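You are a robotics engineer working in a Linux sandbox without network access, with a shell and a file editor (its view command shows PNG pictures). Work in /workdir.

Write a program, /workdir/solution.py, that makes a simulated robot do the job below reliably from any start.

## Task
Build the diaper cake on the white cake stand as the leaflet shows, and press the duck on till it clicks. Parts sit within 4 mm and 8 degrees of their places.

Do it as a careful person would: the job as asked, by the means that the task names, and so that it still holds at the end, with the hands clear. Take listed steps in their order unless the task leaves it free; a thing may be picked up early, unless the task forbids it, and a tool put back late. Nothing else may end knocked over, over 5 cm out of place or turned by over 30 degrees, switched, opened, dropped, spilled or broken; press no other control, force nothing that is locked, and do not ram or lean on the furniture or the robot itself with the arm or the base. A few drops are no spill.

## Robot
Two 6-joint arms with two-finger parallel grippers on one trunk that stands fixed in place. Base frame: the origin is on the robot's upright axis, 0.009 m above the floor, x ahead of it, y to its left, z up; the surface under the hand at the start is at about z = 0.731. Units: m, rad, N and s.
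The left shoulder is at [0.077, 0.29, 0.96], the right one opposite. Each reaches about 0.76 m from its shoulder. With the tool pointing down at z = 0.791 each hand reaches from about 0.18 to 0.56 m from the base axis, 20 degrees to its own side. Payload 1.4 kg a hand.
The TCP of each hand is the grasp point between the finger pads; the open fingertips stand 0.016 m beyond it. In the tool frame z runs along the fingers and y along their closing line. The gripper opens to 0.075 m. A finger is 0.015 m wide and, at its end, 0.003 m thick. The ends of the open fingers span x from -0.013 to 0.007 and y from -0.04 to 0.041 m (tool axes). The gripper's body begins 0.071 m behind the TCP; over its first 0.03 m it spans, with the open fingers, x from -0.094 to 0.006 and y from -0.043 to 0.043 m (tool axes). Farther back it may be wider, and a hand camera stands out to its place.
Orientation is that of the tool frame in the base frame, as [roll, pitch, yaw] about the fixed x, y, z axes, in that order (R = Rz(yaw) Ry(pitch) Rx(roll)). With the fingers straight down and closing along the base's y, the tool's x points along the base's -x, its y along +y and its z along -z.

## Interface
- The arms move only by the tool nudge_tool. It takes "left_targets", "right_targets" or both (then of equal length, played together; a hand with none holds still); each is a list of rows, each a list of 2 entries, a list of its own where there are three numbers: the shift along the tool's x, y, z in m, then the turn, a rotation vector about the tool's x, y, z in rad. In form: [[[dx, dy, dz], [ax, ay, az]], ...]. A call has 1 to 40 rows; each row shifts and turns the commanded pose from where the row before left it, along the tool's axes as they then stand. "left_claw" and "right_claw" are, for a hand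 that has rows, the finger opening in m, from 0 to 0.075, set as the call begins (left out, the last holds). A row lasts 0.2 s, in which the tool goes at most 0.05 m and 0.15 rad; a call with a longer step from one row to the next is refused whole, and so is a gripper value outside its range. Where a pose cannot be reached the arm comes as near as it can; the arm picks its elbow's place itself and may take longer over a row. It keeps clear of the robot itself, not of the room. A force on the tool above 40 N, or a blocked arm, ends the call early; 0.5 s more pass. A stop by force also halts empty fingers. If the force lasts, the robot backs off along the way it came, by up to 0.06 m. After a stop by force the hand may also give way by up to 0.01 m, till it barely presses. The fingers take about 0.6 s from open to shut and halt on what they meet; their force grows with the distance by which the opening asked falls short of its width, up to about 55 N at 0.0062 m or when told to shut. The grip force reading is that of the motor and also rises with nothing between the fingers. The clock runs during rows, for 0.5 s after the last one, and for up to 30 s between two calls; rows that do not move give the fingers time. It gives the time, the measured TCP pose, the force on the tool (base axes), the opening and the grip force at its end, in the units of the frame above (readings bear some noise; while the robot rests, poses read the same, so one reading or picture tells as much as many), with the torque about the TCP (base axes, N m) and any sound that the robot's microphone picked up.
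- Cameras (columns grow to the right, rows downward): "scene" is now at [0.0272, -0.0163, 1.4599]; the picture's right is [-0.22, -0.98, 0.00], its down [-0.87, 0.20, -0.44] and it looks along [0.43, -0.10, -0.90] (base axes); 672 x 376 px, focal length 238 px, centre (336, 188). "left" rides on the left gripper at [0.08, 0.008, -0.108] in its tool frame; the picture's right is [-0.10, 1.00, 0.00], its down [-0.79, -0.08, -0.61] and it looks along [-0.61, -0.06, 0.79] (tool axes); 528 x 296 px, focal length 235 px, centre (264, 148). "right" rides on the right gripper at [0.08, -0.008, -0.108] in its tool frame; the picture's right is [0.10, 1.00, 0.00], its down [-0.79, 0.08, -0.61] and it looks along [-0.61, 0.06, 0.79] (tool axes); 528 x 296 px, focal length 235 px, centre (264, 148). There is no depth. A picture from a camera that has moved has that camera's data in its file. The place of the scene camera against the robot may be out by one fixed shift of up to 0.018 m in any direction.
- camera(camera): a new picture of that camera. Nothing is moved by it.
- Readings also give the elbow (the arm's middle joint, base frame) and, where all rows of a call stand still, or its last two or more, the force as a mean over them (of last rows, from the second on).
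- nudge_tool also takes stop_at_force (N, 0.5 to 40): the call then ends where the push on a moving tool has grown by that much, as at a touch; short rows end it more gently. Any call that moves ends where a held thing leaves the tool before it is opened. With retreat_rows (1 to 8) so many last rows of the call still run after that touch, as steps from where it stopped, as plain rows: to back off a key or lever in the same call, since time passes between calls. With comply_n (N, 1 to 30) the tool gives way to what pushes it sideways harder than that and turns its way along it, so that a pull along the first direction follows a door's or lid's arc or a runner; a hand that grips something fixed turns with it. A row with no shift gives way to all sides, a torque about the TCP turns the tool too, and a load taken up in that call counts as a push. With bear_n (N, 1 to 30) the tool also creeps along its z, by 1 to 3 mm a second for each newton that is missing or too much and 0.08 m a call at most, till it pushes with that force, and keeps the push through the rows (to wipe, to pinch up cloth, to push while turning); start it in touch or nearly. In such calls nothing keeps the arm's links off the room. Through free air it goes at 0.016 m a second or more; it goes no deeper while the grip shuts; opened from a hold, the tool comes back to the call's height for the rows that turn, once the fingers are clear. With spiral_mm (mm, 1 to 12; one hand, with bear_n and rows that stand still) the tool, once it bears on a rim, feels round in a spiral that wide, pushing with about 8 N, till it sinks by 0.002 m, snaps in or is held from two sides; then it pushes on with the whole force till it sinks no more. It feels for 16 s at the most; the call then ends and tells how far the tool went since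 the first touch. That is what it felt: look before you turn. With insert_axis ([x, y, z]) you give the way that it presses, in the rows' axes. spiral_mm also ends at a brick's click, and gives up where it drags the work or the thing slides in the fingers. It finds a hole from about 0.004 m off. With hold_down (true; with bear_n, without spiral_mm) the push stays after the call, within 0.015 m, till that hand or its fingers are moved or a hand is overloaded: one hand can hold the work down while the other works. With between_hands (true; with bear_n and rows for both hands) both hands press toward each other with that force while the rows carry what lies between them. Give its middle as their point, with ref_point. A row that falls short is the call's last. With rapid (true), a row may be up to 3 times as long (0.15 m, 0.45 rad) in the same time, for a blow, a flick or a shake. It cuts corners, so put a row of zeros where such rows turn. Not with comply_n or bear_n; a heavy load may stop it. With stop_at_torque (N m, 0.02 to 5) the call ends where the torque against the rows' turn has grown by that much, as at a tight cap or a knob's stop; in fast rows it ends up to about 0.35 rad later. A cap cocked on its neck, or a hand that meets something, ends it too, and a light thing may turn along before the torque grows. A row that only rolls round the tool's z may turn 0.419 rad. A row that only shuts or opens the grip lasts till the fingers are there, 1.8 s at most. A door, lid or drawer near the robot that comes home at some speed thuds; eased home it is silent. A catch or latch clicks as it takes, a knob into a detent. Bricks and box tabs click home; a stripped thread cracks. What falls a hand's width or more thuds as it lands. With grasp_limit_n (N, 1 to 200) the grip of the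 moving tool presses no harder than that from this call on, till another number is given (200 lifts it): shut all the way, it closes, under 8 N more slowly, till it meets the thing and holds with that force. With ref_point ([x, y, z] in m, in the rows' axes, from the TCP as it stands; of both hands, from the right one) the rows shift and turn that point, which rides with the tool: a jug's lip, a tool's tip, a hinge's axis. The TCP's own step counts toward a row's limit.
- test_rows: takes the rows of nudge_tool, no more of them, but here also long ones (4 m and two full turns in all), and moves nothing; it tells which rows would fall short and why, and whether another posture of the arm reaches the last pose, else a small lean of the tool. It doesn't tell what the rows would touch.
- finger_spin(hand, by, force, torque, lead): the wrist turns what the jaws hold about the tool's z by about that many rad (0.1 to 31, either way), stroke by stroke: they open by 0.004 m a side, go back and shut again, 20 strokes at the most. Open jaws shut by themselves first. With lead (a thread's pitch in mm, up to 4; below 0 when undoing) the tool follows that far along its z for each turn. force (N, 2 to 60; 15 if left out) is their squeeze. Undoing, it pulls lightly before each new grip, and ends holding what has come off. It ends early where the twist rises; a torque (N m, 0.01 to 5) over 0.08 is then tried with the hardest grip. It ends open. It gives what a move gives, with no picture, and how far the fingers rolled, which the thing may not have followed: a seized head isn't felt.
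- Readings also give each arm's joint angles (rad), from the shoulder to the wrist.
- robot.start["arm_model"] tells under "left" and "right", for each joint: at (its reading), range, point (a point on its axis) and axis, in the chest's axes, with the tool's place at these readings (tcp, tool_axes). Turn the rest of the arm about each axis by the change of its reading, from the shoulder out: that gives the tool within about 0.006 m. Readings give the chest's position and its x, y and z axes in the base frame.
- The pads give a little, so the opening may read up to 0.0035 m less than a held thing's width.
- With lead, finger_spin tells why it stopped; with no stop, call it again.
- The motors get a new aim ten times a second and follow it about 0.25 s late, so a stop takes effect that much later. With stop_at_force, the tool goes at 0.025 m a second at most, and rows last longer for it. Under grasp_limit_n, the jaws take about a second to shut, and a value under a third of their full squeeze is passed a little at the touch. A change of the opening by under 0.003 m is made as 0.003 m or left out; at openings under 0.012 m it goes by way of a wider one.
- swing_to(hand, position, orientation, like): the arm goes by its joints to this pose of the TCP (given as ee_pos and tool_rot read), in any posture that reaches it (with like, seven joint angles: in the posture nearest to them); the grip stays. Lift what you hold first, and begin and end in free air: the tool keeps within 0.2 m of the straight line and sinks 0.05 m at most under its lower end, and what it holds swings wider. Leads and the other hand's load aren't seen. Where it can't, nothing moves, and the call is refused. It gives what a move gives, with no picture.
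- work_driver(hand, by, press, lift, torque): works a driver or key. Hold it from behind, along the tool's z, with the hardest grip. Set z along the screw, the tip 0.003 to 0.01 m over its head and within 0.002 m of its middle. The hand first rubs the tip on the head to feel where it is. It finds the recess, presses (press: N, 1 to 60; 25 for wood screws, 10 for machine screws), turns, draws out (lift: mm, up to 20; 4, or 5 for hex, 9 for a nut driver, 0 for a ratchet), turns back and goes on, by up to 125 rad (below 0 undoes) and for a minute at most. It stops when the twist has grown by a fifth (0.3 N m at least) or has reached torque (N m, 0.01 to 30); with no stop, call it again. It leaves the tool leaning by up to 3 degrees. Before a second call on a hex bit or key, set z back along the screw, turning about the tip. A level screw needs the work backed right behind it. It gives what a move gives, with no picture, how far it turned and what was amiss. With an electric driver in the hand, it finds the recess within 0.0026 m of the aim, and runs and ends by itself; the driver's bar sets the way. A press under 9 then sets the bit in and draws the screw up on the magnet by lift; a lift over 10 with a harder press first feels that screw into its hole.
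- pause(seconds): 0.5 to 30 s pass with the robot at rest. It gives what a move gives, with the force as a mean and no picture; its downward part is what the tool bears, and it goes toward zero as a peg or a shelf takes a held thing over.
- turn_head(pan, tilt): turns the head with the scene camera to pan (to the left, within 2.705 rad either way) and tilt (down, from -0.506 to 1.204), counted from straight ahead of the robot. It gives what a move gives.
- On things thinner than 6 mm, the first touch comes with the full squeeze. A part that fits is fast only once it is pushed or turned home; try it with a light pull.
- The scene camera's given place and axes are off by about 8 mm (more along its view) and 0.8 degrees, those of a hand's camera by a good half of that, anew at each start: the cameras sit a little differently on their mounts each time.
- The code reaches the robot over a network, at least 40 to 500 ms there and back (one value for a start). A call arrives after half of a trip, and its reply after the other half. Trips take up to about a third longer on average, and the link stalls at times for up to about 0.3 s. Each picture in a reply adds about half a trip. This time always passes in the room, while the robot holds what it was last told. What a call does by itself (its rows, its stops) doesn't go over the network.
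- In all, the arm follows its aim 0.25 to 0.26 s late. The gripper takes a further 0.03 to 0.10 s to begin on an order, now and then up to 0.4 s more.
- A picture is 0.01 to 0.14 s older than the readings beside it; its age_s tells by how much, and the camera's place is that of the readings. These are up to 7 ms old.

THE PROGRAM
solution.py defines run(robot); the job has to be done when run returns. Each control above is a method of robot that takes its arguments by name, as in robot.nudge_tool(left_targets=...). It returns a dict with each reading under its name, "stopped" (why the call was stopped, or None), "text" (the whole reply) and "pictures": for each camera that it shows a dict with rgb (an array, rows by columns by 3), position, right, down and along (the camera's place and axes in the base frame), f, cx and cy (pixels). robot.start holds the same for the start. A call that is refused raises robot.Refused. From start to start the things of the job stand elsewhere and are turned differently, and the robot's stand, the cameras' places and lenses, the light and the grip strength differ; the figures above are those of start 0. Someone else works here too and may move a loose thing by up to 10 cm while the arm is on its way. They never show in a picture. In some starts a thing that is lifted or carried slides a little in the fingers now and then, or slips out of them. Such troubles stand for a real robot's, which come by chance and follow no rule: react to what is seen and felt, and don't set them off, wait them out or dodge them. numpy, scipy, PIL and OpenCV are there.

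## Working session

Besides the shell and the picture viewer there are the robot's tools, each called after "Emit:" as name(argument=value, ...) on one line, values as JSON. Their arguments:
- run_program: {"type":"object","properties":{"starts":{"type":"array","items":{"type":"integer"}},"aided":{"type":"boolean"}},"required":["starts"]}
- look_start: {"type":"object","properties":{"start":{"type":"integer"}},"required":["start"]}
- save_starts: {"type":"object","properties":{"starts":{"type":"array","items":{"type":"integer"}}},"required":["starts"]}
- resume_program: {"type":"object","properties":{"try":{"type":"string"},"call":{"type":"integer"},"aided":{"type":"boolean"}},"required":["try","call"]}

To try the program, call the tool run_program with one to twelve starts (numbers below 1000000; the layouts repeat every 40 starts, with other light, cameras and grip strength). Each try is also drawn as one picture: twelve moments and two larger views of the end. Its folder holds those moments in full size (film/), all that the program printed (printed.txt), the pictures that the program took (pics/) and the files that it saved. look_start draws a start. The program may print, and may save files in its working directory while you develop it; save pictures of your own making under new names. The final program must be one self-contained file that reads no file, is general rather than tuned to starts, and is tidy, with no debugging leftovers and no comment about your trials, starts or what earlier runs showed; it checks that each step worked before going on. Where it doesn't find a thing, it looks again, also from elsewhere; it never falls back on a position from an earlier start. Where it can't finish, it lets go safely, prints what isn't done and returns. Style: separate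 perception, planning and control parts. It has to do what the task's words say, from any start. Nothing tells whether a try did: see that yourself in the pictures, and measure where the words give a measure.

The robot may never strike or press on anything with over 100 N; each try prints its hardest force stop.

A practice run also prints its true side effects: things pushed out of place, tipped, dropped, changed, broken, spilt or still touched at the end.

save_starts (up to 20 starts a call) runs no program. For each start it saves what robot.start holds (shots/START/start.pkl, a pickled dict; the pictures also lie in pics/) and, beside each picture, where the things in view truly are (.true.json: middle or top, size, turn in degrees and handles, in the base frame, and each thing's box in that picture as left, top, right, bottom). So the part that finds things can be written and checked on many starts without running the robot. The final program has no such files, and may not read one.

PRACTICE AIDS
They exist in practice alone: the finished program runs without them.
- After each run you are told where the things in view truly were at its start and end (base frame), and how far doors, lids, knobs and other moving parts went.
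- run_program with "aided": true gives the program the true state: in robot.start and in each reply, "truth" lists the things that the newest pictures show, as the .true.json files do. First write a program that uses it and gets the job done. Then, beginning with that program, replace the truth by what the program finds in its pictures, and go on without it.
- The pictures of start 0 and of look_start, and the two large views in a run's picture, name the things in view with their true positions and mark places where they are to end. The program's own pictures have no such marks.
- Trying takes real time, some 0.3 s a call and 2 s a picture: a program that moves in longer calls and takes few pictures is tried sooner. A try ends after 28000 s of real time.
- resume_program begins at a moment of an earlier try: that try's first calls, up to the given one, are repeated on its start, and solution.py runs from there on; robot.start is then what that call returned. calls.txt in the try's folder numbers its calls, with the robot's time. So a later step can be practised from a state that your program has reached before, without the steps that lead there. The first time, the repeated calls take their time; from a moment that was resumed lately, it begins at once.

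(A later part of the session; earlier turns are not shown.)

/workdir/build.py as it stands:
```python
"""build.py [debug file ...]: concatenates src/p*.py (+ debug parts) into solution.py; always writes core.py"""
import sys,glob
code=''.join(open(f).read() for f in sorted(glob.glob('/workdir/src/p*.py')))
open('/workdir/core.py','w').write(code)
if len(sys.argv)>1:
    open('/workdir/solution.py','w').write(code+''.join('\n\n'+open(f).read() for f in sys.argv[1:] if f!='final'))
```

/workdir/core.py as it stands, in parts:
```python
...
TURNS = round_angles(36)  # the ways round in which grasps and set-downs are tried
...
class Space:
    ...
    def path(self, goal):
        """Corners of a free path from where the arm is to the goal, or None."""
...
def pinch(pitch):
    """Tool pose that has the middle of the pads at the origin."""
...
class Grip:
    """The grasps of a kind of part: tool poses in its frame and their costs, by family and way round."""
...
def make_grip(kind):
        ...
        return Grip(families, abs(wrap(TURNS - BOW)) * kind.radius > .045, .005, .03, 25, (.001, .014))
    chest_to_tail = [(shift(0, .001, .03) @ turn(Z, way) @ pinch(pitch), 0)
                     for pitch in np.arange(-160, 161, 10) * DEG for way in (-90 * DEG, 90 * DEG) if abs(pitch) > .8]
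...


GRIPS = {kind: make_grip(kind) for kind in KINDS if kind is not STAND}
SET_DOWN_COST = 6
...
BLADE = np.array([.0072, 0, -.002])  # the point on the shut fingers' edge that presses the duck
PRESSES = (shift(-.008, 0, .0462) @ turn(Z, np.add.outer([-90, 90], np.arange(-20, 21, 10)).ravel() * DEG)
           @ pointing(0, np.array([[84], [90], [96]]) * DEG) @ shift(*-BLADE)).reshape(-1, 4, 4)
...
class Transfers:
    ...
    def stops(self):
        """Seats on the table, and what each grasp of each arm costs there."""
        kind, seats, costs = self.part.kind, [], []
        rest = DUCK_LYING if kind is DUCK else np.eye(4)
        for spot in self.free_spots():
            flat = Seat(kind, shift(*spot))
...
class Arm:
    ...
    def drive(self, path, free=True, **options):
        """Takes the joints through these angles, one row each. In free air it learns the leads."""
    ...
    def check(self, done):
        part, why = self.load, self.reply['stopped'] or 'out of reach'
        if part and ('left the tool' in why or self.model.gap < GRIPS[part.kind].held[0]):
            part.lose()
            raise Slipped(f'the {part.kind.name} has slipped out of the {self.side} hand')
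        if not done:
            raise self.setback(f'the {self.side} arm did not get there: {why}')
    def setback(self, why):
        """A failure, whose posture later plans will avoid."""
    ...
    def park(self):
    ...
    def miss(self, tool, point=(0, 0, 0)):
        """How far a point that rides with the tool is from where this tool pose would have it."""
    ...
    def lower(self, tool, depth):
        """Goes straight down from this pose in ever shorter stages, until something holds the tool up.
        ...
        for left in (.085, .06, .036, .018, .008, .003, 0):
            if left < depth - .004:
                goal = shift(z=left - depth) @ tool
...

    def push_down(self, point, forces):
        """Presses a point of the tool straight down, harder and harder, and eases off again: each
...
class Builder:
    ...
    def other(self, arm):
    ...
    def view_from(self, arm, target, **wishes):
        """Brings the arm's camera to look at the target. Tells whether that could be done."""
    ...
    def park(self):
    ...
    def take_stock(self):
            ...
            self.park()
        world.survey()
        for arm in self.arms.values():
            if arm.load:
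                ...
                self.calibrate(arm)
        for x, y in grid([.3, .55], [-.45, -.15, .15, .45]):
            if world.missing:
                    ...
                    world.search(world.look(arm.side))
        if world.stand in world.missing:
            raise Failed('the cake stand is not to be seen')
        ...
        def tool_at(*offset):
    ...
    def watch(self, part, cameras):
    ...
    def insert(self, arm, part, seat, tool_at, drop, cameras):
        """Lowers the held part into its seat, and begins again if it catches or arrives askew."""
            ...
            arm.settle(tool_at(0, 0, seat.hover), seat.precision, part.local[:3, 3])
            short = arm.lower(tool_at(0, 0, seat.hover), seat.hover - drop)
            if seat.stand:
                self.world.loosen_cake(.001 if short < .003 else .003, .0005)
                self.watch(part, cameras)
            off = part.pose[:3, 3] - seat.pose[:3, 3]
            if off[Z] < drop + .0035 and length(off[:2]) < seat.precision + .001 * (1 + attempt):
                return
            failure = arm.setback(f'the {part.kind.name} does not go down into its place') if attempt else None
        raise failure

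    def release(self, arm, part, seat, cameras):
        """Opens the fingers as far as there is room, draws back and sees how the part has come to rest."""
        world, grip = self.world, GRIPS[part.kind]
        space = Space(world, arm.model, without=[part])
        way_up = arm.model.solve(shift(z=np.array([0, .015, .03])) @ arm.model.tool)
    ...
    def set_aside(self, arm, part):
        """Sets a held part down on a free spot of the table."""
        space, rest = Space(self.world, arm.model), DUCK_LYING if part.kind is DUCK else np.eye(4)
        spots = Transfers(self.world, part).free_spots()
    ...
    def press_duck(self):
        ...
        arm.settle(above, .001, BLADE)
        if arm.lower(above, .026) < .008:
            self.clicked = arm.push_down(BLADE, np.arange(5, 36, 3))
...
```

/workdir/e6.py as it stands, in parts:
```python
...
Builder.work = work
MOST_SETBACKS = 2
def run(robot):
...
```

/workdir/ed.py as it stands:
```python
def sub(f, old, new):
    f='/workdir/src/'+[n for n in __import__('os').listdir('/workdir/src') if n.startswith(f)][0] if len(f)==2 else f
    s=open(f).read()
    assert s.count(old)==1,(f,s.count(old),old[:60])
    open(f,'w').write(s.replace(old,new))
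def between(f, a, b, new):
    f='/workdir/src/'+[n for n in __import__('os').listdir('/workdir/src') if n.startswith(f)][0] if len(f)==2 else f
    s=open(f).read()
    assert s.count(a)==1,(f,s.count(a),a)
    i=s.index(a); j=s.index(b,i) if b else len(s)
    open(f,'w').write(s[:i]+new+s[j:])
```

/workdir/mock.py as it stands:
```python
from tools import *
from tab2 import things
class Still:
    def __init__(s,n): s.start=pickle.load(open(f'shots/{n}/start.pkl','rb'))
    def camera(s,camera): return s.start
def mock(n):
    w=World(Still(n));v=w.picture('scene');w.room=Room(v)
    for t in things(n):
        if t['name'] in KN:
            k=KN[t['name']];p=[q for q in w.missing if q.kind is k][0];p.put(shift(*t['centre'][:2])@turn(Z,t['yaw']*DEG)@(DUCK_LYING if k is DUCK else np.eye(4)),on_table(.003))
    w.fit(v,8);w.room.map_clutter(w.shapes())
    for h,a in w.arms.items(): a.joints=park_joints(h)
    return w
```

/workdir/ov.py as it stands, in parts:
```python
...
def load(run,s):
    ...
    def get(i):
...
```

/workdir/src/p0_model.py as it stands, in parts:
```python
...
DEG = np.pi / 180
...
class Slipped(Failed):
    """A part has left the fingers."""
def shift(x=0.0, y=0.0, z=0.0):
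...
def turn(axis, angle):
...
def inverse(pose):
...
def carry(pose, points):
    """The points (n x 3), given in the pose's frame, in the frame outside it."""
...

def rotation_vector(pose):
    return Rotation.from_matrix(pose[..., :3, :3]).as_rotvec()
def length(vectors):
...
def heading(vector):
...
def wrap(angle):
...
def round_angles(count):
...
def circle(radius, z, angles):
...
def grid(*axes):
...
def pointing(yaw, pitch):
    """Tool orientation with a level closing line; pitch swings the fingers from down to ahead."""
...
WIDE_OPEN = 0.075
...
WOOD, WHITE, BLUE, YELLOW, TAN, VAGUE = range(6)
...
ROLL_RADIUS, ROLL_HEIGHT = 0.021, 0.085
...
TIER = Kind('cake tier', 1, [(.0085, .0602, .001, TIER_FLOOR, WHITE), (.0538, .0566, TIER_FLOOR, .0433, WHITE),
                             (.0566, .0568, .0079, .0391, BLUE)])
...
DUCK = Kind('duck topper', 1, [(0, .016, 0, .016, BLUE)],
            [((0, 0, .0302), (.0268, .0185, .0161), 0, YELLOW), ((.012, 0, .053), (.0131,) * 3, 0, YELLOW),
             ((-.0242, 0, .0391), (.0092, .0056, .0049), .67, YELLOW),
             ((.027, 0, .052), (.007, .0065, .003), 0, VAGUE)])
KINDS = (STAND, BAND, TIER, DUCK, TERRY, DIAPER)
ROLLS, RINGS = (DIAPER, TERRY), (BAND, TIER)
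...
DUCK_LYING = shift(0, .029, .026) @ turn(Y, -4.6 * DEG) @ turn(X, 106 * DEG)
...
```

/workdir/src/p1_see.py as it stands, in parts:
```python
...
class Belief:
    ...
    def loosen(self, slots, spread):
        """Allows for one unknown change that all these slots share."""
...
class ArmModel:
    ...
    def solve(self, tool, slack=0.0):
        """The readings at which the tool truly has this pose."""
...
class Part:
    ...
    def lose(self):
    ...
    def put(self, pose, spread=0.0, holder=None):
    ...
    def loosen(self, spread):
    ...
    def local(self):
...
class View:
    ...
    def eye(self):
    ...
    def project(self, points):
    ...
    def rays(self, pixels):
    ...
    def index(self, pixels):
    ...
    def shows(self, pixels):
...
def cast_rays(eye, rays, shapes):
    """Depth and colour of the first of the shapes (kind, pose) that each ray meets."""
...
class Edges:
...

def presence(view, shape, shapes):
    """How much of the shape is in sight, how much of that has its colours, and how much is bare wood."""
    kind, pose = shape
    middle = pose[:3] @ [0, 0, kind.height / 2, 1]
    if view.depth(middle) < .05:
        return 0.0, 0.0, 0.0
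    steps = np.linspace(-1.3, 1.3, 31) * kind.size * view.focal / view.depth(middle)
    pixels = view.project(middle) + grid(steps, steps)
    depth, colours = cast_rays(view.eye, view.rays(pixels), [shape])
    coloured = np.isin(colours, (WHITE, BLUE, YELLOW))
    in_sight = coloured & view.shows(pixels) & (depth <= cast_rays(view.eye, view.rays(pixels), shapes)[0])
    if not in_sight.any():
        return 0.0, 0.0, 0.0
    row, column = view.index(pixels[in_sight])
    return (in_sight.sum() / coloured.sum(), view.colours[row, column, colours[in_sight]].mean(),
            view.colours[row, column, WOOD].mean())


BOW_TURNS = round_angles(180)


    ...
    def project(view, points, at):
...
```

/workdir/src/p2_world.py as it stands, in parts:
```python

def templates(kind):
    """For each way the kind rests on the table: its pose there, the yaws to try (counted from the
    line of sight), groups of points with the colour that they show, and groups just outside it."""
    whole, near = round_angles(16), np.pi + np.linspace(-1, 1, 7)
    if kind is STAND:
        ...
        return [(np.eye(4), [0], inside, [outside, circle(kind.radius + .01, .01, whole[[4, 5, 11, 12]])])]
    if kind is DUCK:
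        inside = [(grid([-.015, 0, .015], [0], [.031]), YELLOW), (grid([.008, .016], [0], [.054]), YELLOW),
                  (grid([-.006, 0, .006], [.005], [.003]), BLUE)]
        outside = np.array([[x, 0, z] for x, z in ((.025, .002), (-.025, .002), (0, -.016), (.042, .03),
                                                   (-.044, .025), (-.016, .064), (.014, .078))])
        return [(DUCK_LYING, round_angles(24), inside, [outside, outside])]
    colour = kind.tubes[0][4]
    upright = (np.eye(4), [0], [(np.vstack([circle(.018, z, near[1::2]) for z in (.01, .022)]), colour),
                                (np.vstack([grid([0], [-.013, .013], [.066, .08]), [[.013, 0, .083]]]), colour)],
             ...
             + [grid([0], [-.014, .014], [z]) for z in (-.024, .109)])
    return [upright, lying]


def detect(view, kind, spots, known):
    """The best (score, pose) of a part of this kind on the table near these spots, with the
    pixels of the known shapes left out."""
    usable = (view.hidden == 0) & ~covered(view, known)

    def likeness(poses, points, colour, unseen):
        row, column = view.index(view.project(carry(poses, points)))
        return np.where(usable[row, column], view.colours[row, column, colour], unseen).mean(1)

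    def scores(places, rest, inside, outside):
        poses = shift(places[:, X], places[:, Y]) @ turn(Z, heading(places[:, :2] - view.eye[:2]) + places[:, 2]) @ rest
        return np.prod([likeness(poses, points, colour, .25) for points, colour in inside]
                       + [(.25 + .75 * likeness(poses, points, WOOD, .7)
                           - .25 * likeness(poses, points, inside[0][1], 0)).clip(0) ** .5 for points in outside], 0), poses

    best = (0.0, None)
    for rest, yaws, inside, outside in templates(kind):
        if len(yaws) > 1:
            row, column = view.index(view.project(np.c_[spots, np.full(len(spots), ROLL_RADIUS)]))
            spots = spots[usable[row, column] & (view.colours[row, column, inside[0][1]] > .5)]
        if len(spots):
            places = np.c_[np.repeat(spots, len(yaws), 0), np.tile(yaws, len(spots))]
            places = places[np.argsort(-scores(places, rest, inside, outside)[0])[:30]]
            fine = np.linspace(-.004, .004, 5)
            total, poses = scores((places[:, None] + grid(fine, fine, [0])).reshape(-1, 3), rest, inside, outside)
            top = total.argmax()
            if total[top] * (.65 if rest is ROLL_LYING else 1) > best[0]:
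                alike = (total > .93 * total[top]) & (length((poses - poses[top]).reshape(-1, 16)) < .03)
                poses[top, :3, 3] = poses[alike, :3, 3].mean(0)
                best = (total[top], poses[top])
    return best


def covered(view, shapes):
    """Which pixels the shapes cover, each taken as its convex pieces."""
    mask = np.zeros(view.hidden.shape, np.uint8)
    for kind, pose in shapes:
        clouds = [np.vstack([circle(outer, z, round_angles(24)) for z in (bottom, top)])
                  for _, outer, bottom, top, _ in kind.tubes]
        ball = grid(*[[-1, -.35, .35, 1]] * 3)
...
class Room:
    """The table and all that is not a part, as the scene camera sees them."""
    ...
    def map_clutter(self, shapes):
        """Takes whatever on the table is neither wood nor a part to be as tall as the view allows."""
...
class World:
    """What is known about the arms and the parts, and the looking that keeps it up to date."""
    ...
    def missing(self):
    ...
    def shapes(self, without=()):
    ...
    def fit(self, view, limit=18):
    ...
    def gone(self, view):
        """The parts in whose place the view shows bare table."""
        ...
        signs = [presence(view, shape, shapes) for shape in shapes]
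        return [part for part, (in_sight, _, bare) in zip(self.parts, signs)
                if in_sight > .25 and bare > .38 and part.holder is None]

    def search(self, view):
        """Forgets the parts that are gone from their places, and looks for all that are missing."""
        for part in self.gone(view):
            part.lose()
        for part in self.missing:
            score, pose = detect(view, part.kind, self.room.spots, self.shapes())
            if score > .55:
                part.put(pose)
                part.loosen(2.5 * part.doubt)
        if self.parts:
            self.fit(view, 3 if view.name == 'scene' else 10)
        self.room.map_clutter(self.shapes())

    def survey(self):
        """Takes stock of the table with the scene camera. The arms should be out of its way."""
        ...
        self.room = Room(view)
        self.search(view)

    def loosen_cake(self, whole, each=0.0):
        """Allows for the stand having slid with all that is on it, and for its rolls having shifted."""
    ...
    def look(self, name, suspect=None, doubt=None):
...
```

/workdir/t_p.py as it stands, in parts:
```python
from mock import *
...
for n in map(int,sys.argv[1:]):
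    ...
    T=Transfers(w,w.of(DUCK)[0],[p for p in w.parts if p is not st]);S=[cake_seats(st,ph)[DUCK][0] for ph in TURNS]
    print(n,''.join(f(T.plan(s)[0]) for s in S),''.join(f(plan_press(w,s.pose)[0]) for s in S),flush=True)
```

View /workdir/v/a.png

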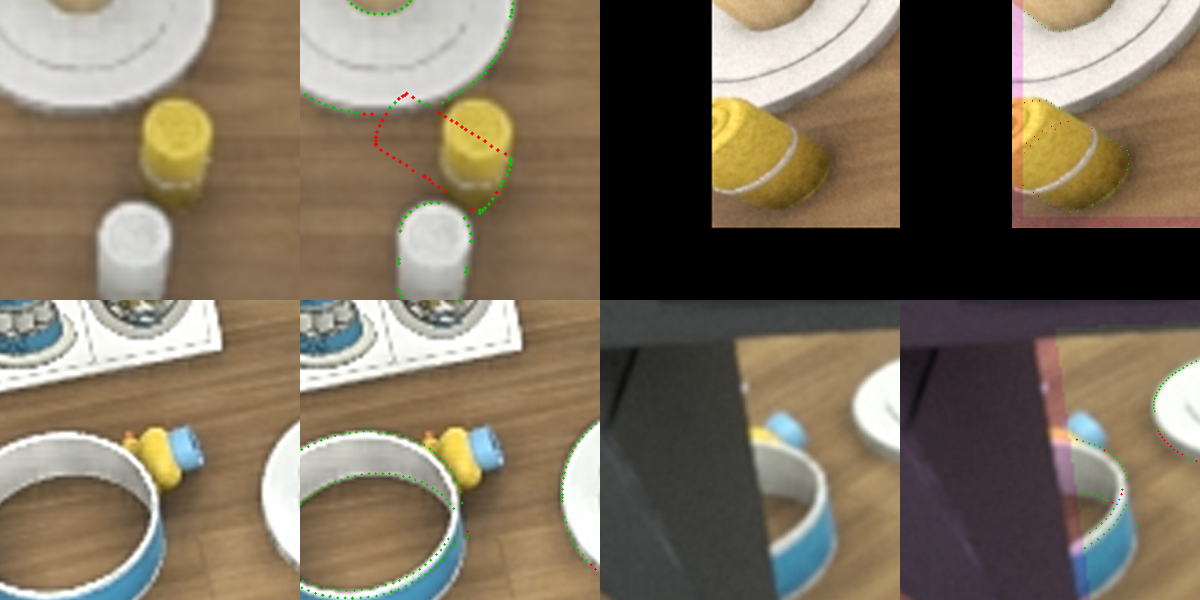

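```bash
cd /workdir && cat > /tmp/e.py <<'E'
import sys; sys.path.insert(0,'/workdir')
from ed import *
sub('p0','''def rotation_vector(pose):''','''def mirrored(pose):
    """The pose of a symmetric thing as a mirror across y shows it."""
    flip = np.diag([1, -1, 1, 1])
    return flip @ pose @ flip


def rotation_vector(pose):''')
between('p2','''    if kind is DUCK:
        inside = [(grid([-.015''','''    colour = kind.tubes[0][4]''','''    if kind is DUCK:
        inside = [(grid([-.015, 0, .015], [0], [.031]), YELLOW), (grid([.008, .016], [0], [.054]), YELLOW)]
        profile = np.array([[x, 0, z] for x, z in ((.025, .002), (-.025, .002), (0, -.016), (.042, .03),
                                                   (-.044, .025), (-.016, .064), (.014, .078))])
        socket = (grid([-.006, 0, .006], [0], [.004]), BLUE)
        return [(rest, round_angles(24), inside + [socket], [profile, profile]) for rest in (DUCK_LYING, mirrored(DUCK_LYING))
                ] + [(np.eye(4), round_angles(24), inside, np.split(circle(.045, .03, whole), 2))]
''')
between('p2','def detect(','def covered','''def detect(view, kind, spots, known):
    """The best (score, pose) of a part of this kind on the table near these spots, with the
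    pixels of the known shapes left out."""
    usable = (view.hidden == 0) & ~covered(view, known)

    def likeness(poses, points, colour, unseen):
        row, column = view.index(view.project(carry(poses, points)))
        return np.where(usable[row, column], view.colours[row, column, colour], unseen).mean(1)

    def scores(places, rest, inside, outside):
        poses = shift(places[:, X], places[:, Y]) @ turn(Z, heading(places[:, :2] - view.eye[:2]) + places[:, 2]) @ rest
        return np.prod([likeness(poses, points, colour, .25) for points, colour in inside]
                       + [(.25 + .75 * likeness(poses, points, WOOD, .7)
                           - .25 * likeness(poses, points, inside[0][1], 0)).clip(0) ** .5 for points in outside], 0), poses

    def explained(candidate):
        """How much of its colours a candidate accounts for, less what it wrongly covers."""
        in_sight, area, matching, _ = presence(view, (kind, candidate[1]), known)
        return area * in_sight * (matching - .5)

    candidates = [(0.0, np.eye(4))]
    for rest, yaws, inside, outside in templates(kind):
        if len(yaws) > 1:
            row, column = view.index(view.project(np.c_[spots, np.full(len(spots), ROLL_RADIUS)]))
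            spots = spots[usable[row, column] & (view.colours[row, column, inside[0][1]] > .5)]
        if len(spots):
            places = np.c_[np.repeat(spots, len(yaws), 0), np.tile(yaws, len(spots))]
            places = places[np.argsort(-scores(places, rest, inside, outside)[0])[:30]]
            fine = np.linspace(-.004, .004, 5)
            total, poses = scores((places[:, None] + grid(fine, fine, [0])).reshape(-1, 3), rest, inside, outside)
            for top in (total.reshape(-1, 25).argmax(1) + 25 * np.arange(len(places)))[:30 if kind is DUCK else 6]:
                alike = (abs(total - total[top]) <= .07 * total[top]) & (length((poses - poses[top]).reshape(-1, 16)) < .01)
                candidates.append((total[top], shift(*poses[alike, :3, 3].mean(0) - poses[top, :3, 3]) @ poses[top]))
    score, pose = max(candidates, key=lambda candidate: candidate[0])
    rivals = [each for each in candidates if each[0] >= .55 * score and length((each[1] - pose)[:3, 3]) < .08]
    return score, max(rivals, key=explained)[1]


''')
between('p1','def presence','BOW_TURNS =','''def presence(view, shape, shapes):
    """The share of the shape that is in sight, its whole area in pixels, and the shares of what is
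    in sight that have its colours and that are bare wood."""
    kind, pose = shape
    middle = pose[:3] @ [0, 0, kind.height / 2, 1]
    if view.depth(middle) < .05:
        return 0.0, 0.0, 0.0, 0.0
    steps, step = np.linspace(*np.array([-1.3, 1.3]) * kind.size * view.focal / view.depth(middle), 41, retstep=True)
    pixels = view.project(middle) + grid(steps, steps)
    depth, colours = cast_rays(view.eye, view.rays(pixels), [shape])
    coloured = np.isin(colours, (WHITE, BLUE, YELLOW))
    in_sight = coloured & view.shows(pixels) & (depth <= cast_rays(view.eye, view.rays(pixels), shapes)[0])
    if not in_sight.any():
        return 0.0, 0.0, 0.0, 0.0
    row, column = view.index(pixels[in_sight])
    return (in_sight.sum() / coloured.sum(), coloured.sum() * step ** 2,
            view.colours[row, column, colours[in_sight]].mean(), view.colours[row, column, WOOD].mean())


''')
sub('p2',"for part, (in_sight, _, bare) in","for part, (in_sight, _, _, bare) in")
sub('p2','''        for part in self.missing:
            score, pose = detect(view, part.kind, self.room.spots, self.shapes())
            if score > .55:
                part.put(pose)
                part.loosen(2.5 * part.doubt)
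''','''        for part in self.missing:
            score, pose = detect(view, part.kind, self.room.spots, self.shapes())
            if score > .55:
                part.put(pose)
                part.loosen(2.5 * part.doubt)
            elif score > .1:
                hunches.append(pose[:2, 3])
''')
sub('p2','''and looks for all that are missing."""
''','''and looks for all that are missing.
        Returns the spots that deserve a closer look."""
        hunches = []
''')
sub('p2','''        self.room.map_clutter(self.shapes())
''','''        self.room.map_clutter(self.shapes())
        return hunches
''')
sub('p2',"        self.search(view)\n","        return self.search(view)\n")
sub('p5',"        world.survey()\n","        hunches = world.survey()\n")
between('p5',"        for x, y in grid([.3, .55]","        if world.stand in world.missing",'''        for x, y in hunches + list(grid([.58, .33], [-.48, -.16, .16, .48])):
            if world.missing:
                arm = self.arms['left' if y > 0 else 'right']
                self.other(arm).park()
                if self.view_from(arm, (x, y, 0), height=75 * DEG, distance=.32):
                    world.search(world.look(arm.side))
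''')
between('p3',"    chest_to_tail = [","GRIPS = {",'''    # The duck is held by chest and rump, with the finger's edge just under its tail.
    under_tail = {-150: .001, -135: .002, -120: .001, -105: 0, -90: 0, -75: 0, -60: .001, 70: -.011, 80: -.0095, 90: -.008,
                  100: -.0065, 110: -.0055, 120: -.005, 130: -.0045, 140: -.0045, 150: -.004, 160: -.004}
    families = [(shift(z=.03) @ turn(Z, -90 * DEG) @ pointing(0, pitch * DEG) @ shift(-contact, 0, -.0065),
                 (abs(contact + .003) / .0065) ** 4) for pitch, contact in under_tail.items()]
    # Held by head and socket, it can only be turned round on the table.
    families += [(inverse(DUCK_LYING) @ shift(.008, -.001, .016) @ turn(Z, way) @ pinch(pitch), 2)
                 for pitch in np.array([0, 20, 35, 42, 48]) * DEG for way in np.array([-5, 10, 25, 175, 190, 205]) * DEG]
    return Grip(families + [(mirrored(tool), cost) for tool, cost in families], TURNS == 0, .066, WIDE_OPEN, 20, (.03, .072))


def resting(part):
    """How a part is set down on the table."""
    if part.kind is not DUCK:
        return np.eye(4)
    left_side_up = (-part.local[Z, Y] if part.holder else part.pose[Z, Y]) > -.2
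    return DUCK_LYING if left_side_up else mirrored(DUCK_LYING)


''')
sub('p3','''        kind, seats, costs = self.part.kind, [], []
        rest = DUCK_LYING if kind is DUCK else np.eye(4)
''','''        kind, rest, seats, costs = self.part.kind, resting(self.part), [], []
''')
sub('p5',"DUCK_LYING if part.kind is DUCK else np.eye(4)","resting(part)")
sub('p3',"PRESSES = (shift(-.008, 0, .0462)","PRESSES = (shift(-.0115, 0, .0456)")
sub('p4','''        part, why = self.load, self.reply['stopped'] or 'out of reach'
        if part and ('left the tool' in why or self.model.gap < GRIPS[part.kind].held[0]):
            part.lose()
            raise Slipped(f'the {part.kind.name} has slipped out of the {self.side} hand')
''','''        why = self.reply['stopped'] or 'out of reach'
        for part in self.world.parts:
            if part.holder and ('left the tool' in why or part.holder.gap < GRIPS[part.kind].held[0]):
                part.lose()
                raise Slipped(f'the {part.kind.name} has slipped out of the fingers')
''')
sub('p4','''    def push_down(self''','''    def feel_round(self):
        """Circles ever wider with a light push down. Tells whether the tool has sunk."""
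        start = self.model.tool
        for radius in (.0012, .002, .0028, .0036, .0045):
            spiral = circle(radius * np.minimum(np.arange(1, 15) / 3, 1), -.007, np.arange(14) * 30 * DEG)
            self.check(self.drive(self.model.solve(shift(*np.vstack([spiral, [0, 0, -.007]]).T) @ start), free=False))
            if self.miss(start)[Z] < -.0035:
                return True
        return False

    def push_down(self''')
between('p5',"            short = arm.lower(tool_at(0, 0, seat.hover)","    def release",'''            short = arm.lower(tool_at(0, 0, seat.hover), seat.hover - drop)
            if short > .003 and seat.stand and part.kind in (TIER, DUCK) and arm.feel_round():
                height = part.pose[Z, 3] - seat.pose[Z, 3] + .005
                short = arm.lower(tool_at(0, 0, height), height - drop)
            if seat.stand:
                self.world.loosen_cake(.001 if short < .004 else .003, .0005)
            if short < .004:
                self.watch(part, cameras)
                off = part.pose[:3, 3] - seat.pose[:3, 3]
                if off[Z] < drop + .004 and length(off[:2]) < seat.precision + .001 * (1 + attempt):
                    return
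        raise arm.setback(f'the {part.kind.name} does not go down into its place')

''')
sub('p5',"        if arm.lower(above, .026) < .008:","        if arm.lower(above, .027) < .012:")
sub('p4',"            if left < depth - .004:","            if left < depth - .004 or not left:")
E
python /tmp/e.py; sed -i '/is_start(robot, 1, 3, 5)/d; s/MOST_SETBACKS = 2/MOST_SETBACKS = 3/' e6.py; python build.py dbg.py e6.py; sed -i "s/,''.join(f(plan_press(w,s.pose)\[0\]) for s in S)//" t_p.py
cat > t_det.py <<'E'
from ov import *
from tab2 import things
for d in sorted(glob.glob('runs/01[45]_*')):
    run,s=int(d[5:8]),int(d.split('start')[1]);get,L,log=load(run,s)
    for i in [min(L)]+([64] if (run,s)==(15,4) else []):
        v,sh,T=get(i);R=Room(v);known=[];o=[];t0=time.time()
        for k in KINDS:
            for _ in range(k.count):
                sc,P=detect(v,k,R.spots,known);m=(P@shift(z=k.height/2))[:2,3]
                e,t=min([(length(m-t['centre'][:2]),t['yaw']) for t in T if t['name']==k.name] or [(9,0)])
                if sc>.55: known.append((k,P))
                if sc<.7 or e>.03 or (k is DUCK and abs(wrap(heading(P[:3,0])-t*DEG))>.2) or (P[2,2]<.9)!=(k is DUCK) or P[2,1]<-.1: o.append(f'{k.name} sc {sc:.2f} e {e:.3f} zz {P[2,2]:.1f} zy {P[2,1]:.1f} yaw {heading(P[:3,0])/DEG:.0f}/{t}')
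        print(run,s,i,o,'extra',[round(float(detect(v,k,R.spots,known)[0]),2) for k in KINDS],round(time.time()-t0))
E
python t_det.py & python t_p.py $(seq 0 19) > /tmp/p1.txt; wait; cat /tmp/p1.txt
```

```text
14 31 11 ['duck topper sc 1.00 e 0.434 zz 1.0 zy 0.0 yaw -12/0.0', 'terry roll sc 0.28 e 0.092 zz 0.0 zy 0.0 yaw -15/-93.0', 'diaper roll sc 0.99 e 0.034 zz 0.0 zy 0.0 yaw 38/-9.0', 'diaper roll sc 0.88 e 0.216 zz 0.0 zy 0.0 yaw 92/-17.0'] extra [0.29, 0.15, 0.17, 0.98, 0.28, 0.92] 3
14 32 11 ['duck topper sc 0.99 e 0.255 zz 1.0 zy 0.0 yaw -52/150.0', 'terry roll sc 0.38 e 0.099 zz 0.0 zy 0.0 yaw -44/71.0'] extra [0.21, 0.15, 0.18, 0.98, 0.38, 0.83] 2
14 33 11 ['duck topper sc 0.99 e 0.200 zz 1.0 zy 0.0 yaw -47/62.0', 'terry roll sc 0.31 e 0.010 zz 1.0 zy 0.0 yaw -46/180.0'] extra [0.21, 0.15, 0.14, 0.99, 0.29, 0.86] 2
14 38 11 [] extra [0.25, 0.14, 0.14, 0.52, 0.1, 0.88] 2
15 0 11 ['terry roll sc 0.60 e 0.021 zz 0.0 zy 0.0 yaw -56/-34.0', 'diaper roll sc 0.78 e 0.232 zz 0.0 zy 0.0 yaw 100/-73.0', 'diaper roll sc 0.72 e 0.218 zz 0.0 zy 0.0 yaw 90/-73.0'] extra [0.3, 0.12, 0.13, 0.24, 0.06, 0.66] 2
15 1 11 ['duck topper sc 0.99 e 0.115 zz 1.0 zy 0.0 yaw -157/59.0', 'terry roll sc 0.53 e 0.060 zz 1.0 zy 0.0 yaw -37/-87.0'] extra [0.31, 0.18, 0.17, 0.96, 0.53, 0.87] 2
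15 2 11 ['duck topper sc 0.99 e 0.097 zz 1.0 zy 0.0 yaw -47/90.0', 'terry roll sc 0.54 e 0.022 zz 1.0 zy 0.0 yaw -23/176.0', 'terry roll sc 0.54 e 0.022 zz 1.0 zy 0.0 yaw -23/176.0', 'diaper roll sc 0.99 e 0.007 zz 0.0 zy 0.0 yaw 8/26.0', 'diaper roll sc 0.85 e 0.250 zz 0.0 zy 0.0 yaw 78/-95.0'] extra [0.31, 0.16, 0.16, 0.99, 0.64, 0.52] 2
15 3 11 ['duck topper sc 0.99 e 0.084 zz 1.0 zy 0.0 yaw -165/60.0', 'terry roll sc 0.93 e 0.037 zz 0.0 zy 0.0 yaw -59/-132.0', 'terry roll sc 0.68 e 0.011 zz 1.0 zy 0.0 yaw -53/-68.0', 'terry roll sc 0.23 e 0.010 zz 1.0 zy 0.0 yaw -44/-165.0'] extra [0.22, 0.19, 0.18, 0.91, 0.23, 0.9] 2
15 4 11 ['duck topper sc 0.99 e 0.232 zz 1.0 zy 0.0 yaw 63/-172.0', 'terry roll sc 0.47 e 0.152 zz 0.0 zy 0.0 yaw -45/136.0'] extra [0.32, 0.17, 0.16, 0.97, 0.47, 0.68] 2
15 4 64 ['duck topper sc 0.98 e 0.432 zz 1.0 zy 0.0 yaw 93/2.0', 'terry roll sc 0.30 e 0.003 zz 1.0 zy 0.0 yaw -42/-156.0'] extra [0.32, 0.22, 0.2, 0.93, 0.3, 0.8] 2
15 5 11 ['diaper roll sc 0.79 e 0.023 zz 0.0 zy 0.0 yaw 3/176.0'] extra [0.31, 0.16, 0.16, 0.66, 0.09, 0.54] 2
0 ......cbbbbbb3322222222222223.......
1 .......cbbbbb21111111111124.........
2 ........dbbbbb321111111111124.......
3 ......dcccccccccccccccccccde........
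4 ffffgggg...................gggggggff
5 ........ccbbbbbbbbbbbbbbbccc4.......
6 .......cbbbaaa32211111111223d.......
7 22...............33bbbbb222111111112
8 ........dcccccccccccbbcccccc........
9 cbbbb23bbbbbbbbbcc32...............d
10 ..cccccccccccccccccd................
11 ccccccccdd................edddddddcc
12 ........cbbbbbbb321111111112cc......
13 ........cbbbbb223bbbccccbcc223......
14 .......eccbbbbb32111111111123.......
15 f..............feeeeeeeeeeeeeeeeeeef
16 ........iiiihggggggggggggh..........
17 ........ccccccc2cccccccccccc3.......
18 .......dccccc4322222222222233.......
19 ........ccccccccccccccccdd..........
```

```bash
cd /workdir && cat > /tmp/e.py <<'E'
import sys; sys.path.insert(0,'/workdir')
from ed import *
between('p2','def templates(','    whole, near','''def templates(kind, usual):
    """For each usual way, or each other way, in which the kind rests on the table: its pose there,
    the yaws to try (counted from the line of sight), groups of points with the colour that they
    show, and groups of points just outside it."""
''')
sub('p2','''        socket = (grid([-.006, 0, .006], [0], [.004]), BLUE)
        return [(rest, round_angles(24), inside + [socket], [profile, profile]) for rest in (DUCK_LYING, mirrored(DUCK_LYING))
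                ] + [(np.eye(4), round_angles(24), inside, np.split(circle(.045, .03, whole), 2))]
''','''        if not usual:
            return [(np.eye(4), round_angles(24), inside, np.split(circle(.045, .03, whole), 2))]
        inside.append((grid([-.006, 0, .006], [0], [.004]), BLUE))
        return [(rest, round_angles(24), inside, [profile, profile]) for rest in (DUCK_LYING, mirrored(DUCK_LYING))]
''')
sub('p2',"    return [upright, lying]","    return [upright if usual else lying]")
sub('p2',"def detect(view, kind, spots, known):","def detect(view, kind, usual, spots, known):")
sub('p2',"in templates(kind):","in templates(kind, usual):")
sub('p2',"[:30 if kind is DUCK else 6]:",":")
sub('p2',"for top in (total.reshape(-1, 25).argmax(1) + 25 * np.arange(len(places))):","for top in total.reshape(-1, 25).argmax(1) + 25 * np.arange(len(places)):")
sub('p2',"return score, max(rivals, key=explained)[1]","return score, max(rivals, key=explained)[1] if len(yaws) > 1 else pose")
between('p2',"    def search(self, view):","    def survey",'''    def adopt(self, part, pose):
        part.put(pose)
        part.loosen(2.5 * part.doubt)

    def bears_out(self, view, part, pose):
        """Whether a close view shows the whole outline of the part near this pose."""
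        before = self.belief.state
        self.adopt(part, pose)
        edges, share = self.fit(view, 10)[part]
        self.belief.state = before
        view.pose = self.camera(view)[0]
        part.lose()
        return view.name != 'scene' and edges > 30 and share > .65

    def search(self, view):
        """Forgets the parts that are gone from their places, and looks for all that are missing.
        Returns the spots that deserve a closer look, the likeliest first."""
        for part in self.gone(view):
            part.lose()
        hunches = []
        for usual, tries in ((True, 1), (True, 2), (False, 3)):
            for part in [part for part in self.missing if usual or part.kind in ROLLS + (DUCK,)]:
                rejected = []
                for _ in range(tries):
                    score, pose = detect(view, part.kind, usual, self.room.spots, self.shapes() + rejected)
                    if usual and score > .55 or score > .25 and self.bears_out(view, part, pose):
                        self.adopt(part, pose)
                        break
                    rejected.append((part.kind, pose))
                    hunches.append((score, part, pose[:2] @ [0, 0, part.kind.height / 2, 1]))
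        if self.parts:
            self.fit(view, 3 if view.name == 'scene' else 10)
        self.room.map_clutter(self.shapes())
        spots = []
        for score, part, spot in sorted(hunches, key=lambda hunch: -hunch[0]):
            if score > .1 and part in self.missing and all(length(spot - other) > .06 for other in spots):
                spots.append(spot)
        return spots

''')
E
python /tmp/e.py; python build.py dbg.py e6.py
cat > t_det.py <<'E'
from ov import *
from mock import Still
for d in sorted(glob.glob('runs/01[345]_*')):
    run,s=int(d[5:8]),int(d.split('start')[1]);get,L,log=load(run,s)
    for i in [min(L)]+([64] if (run,s)==(15,4) else []):
        v,sh,T=get(i);v.told_pose=v.pose;w=World(Still(s));w.room=Room(v);o=[];t0=time.time();h=w.search(v)
        for p in w.parts:
                P,k=p.pose,p.kind
                e,t=min([(length(p.middle[:2]-t['centre'][:2]),t['yaw']) for t in T if t['name']==k.name] or [(9,0)])
                if e>.03 or (k is DUCK and abs(wrap(heading(P[:3,0])-t*DEG))>.1) or (P[2,2]<.9)!=(k is DUCK) or P[2,1]<-.1: o.append(f'{k.name} e {e:.3f} zz {P[2,2]:.1f} zy {P[2,1]:.1f} yaw {heading(P[:3,0])/DEG:.0f}/{t}')
        print(run,s,i,o,[p.kind.name for p in w.missing],h,round(time.time()-t0))
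E
python t_det.py
```

```text
13 32 11 [] [] [] 2
13 33 11 ['duck topper e 0.004 zz -0.3 zy -1.0 yaw -90/62.0'] [] [] 2
14 31 11 [] [] [] 1
14 32 11 [] [] [] 2
14 33 11 ['duck topper e 0.004 zz -0.3 zy -1.0 yaw -90/62.0'] [] [] 1
14 38 11 [] [] [] 1
15 0 11 [] [] [] 1
15 1 11 [] [] [] 1
15 2 11 [] ['diaper roll'] [array([0.55, 0.54]), array([0.68, 0.5 ]), array([0.6 , 0.72]), array([ 0.68, -0.01])] 6
15 3 11 ['duck topper e 0.009 zz -0.3 zy -1.0 yaw -124/60.0'] ['terry roll'] [array([ 0.48, -0.46]), array([0.35, 0.61])] 2
15 4 11 [] [] [] 2
15 4 64 ['duck topper e 0.008 zz -0.3 zy -1.0 yaw 2/2.0'] [] [] 2
15 5 11 [] [] [] 1
```

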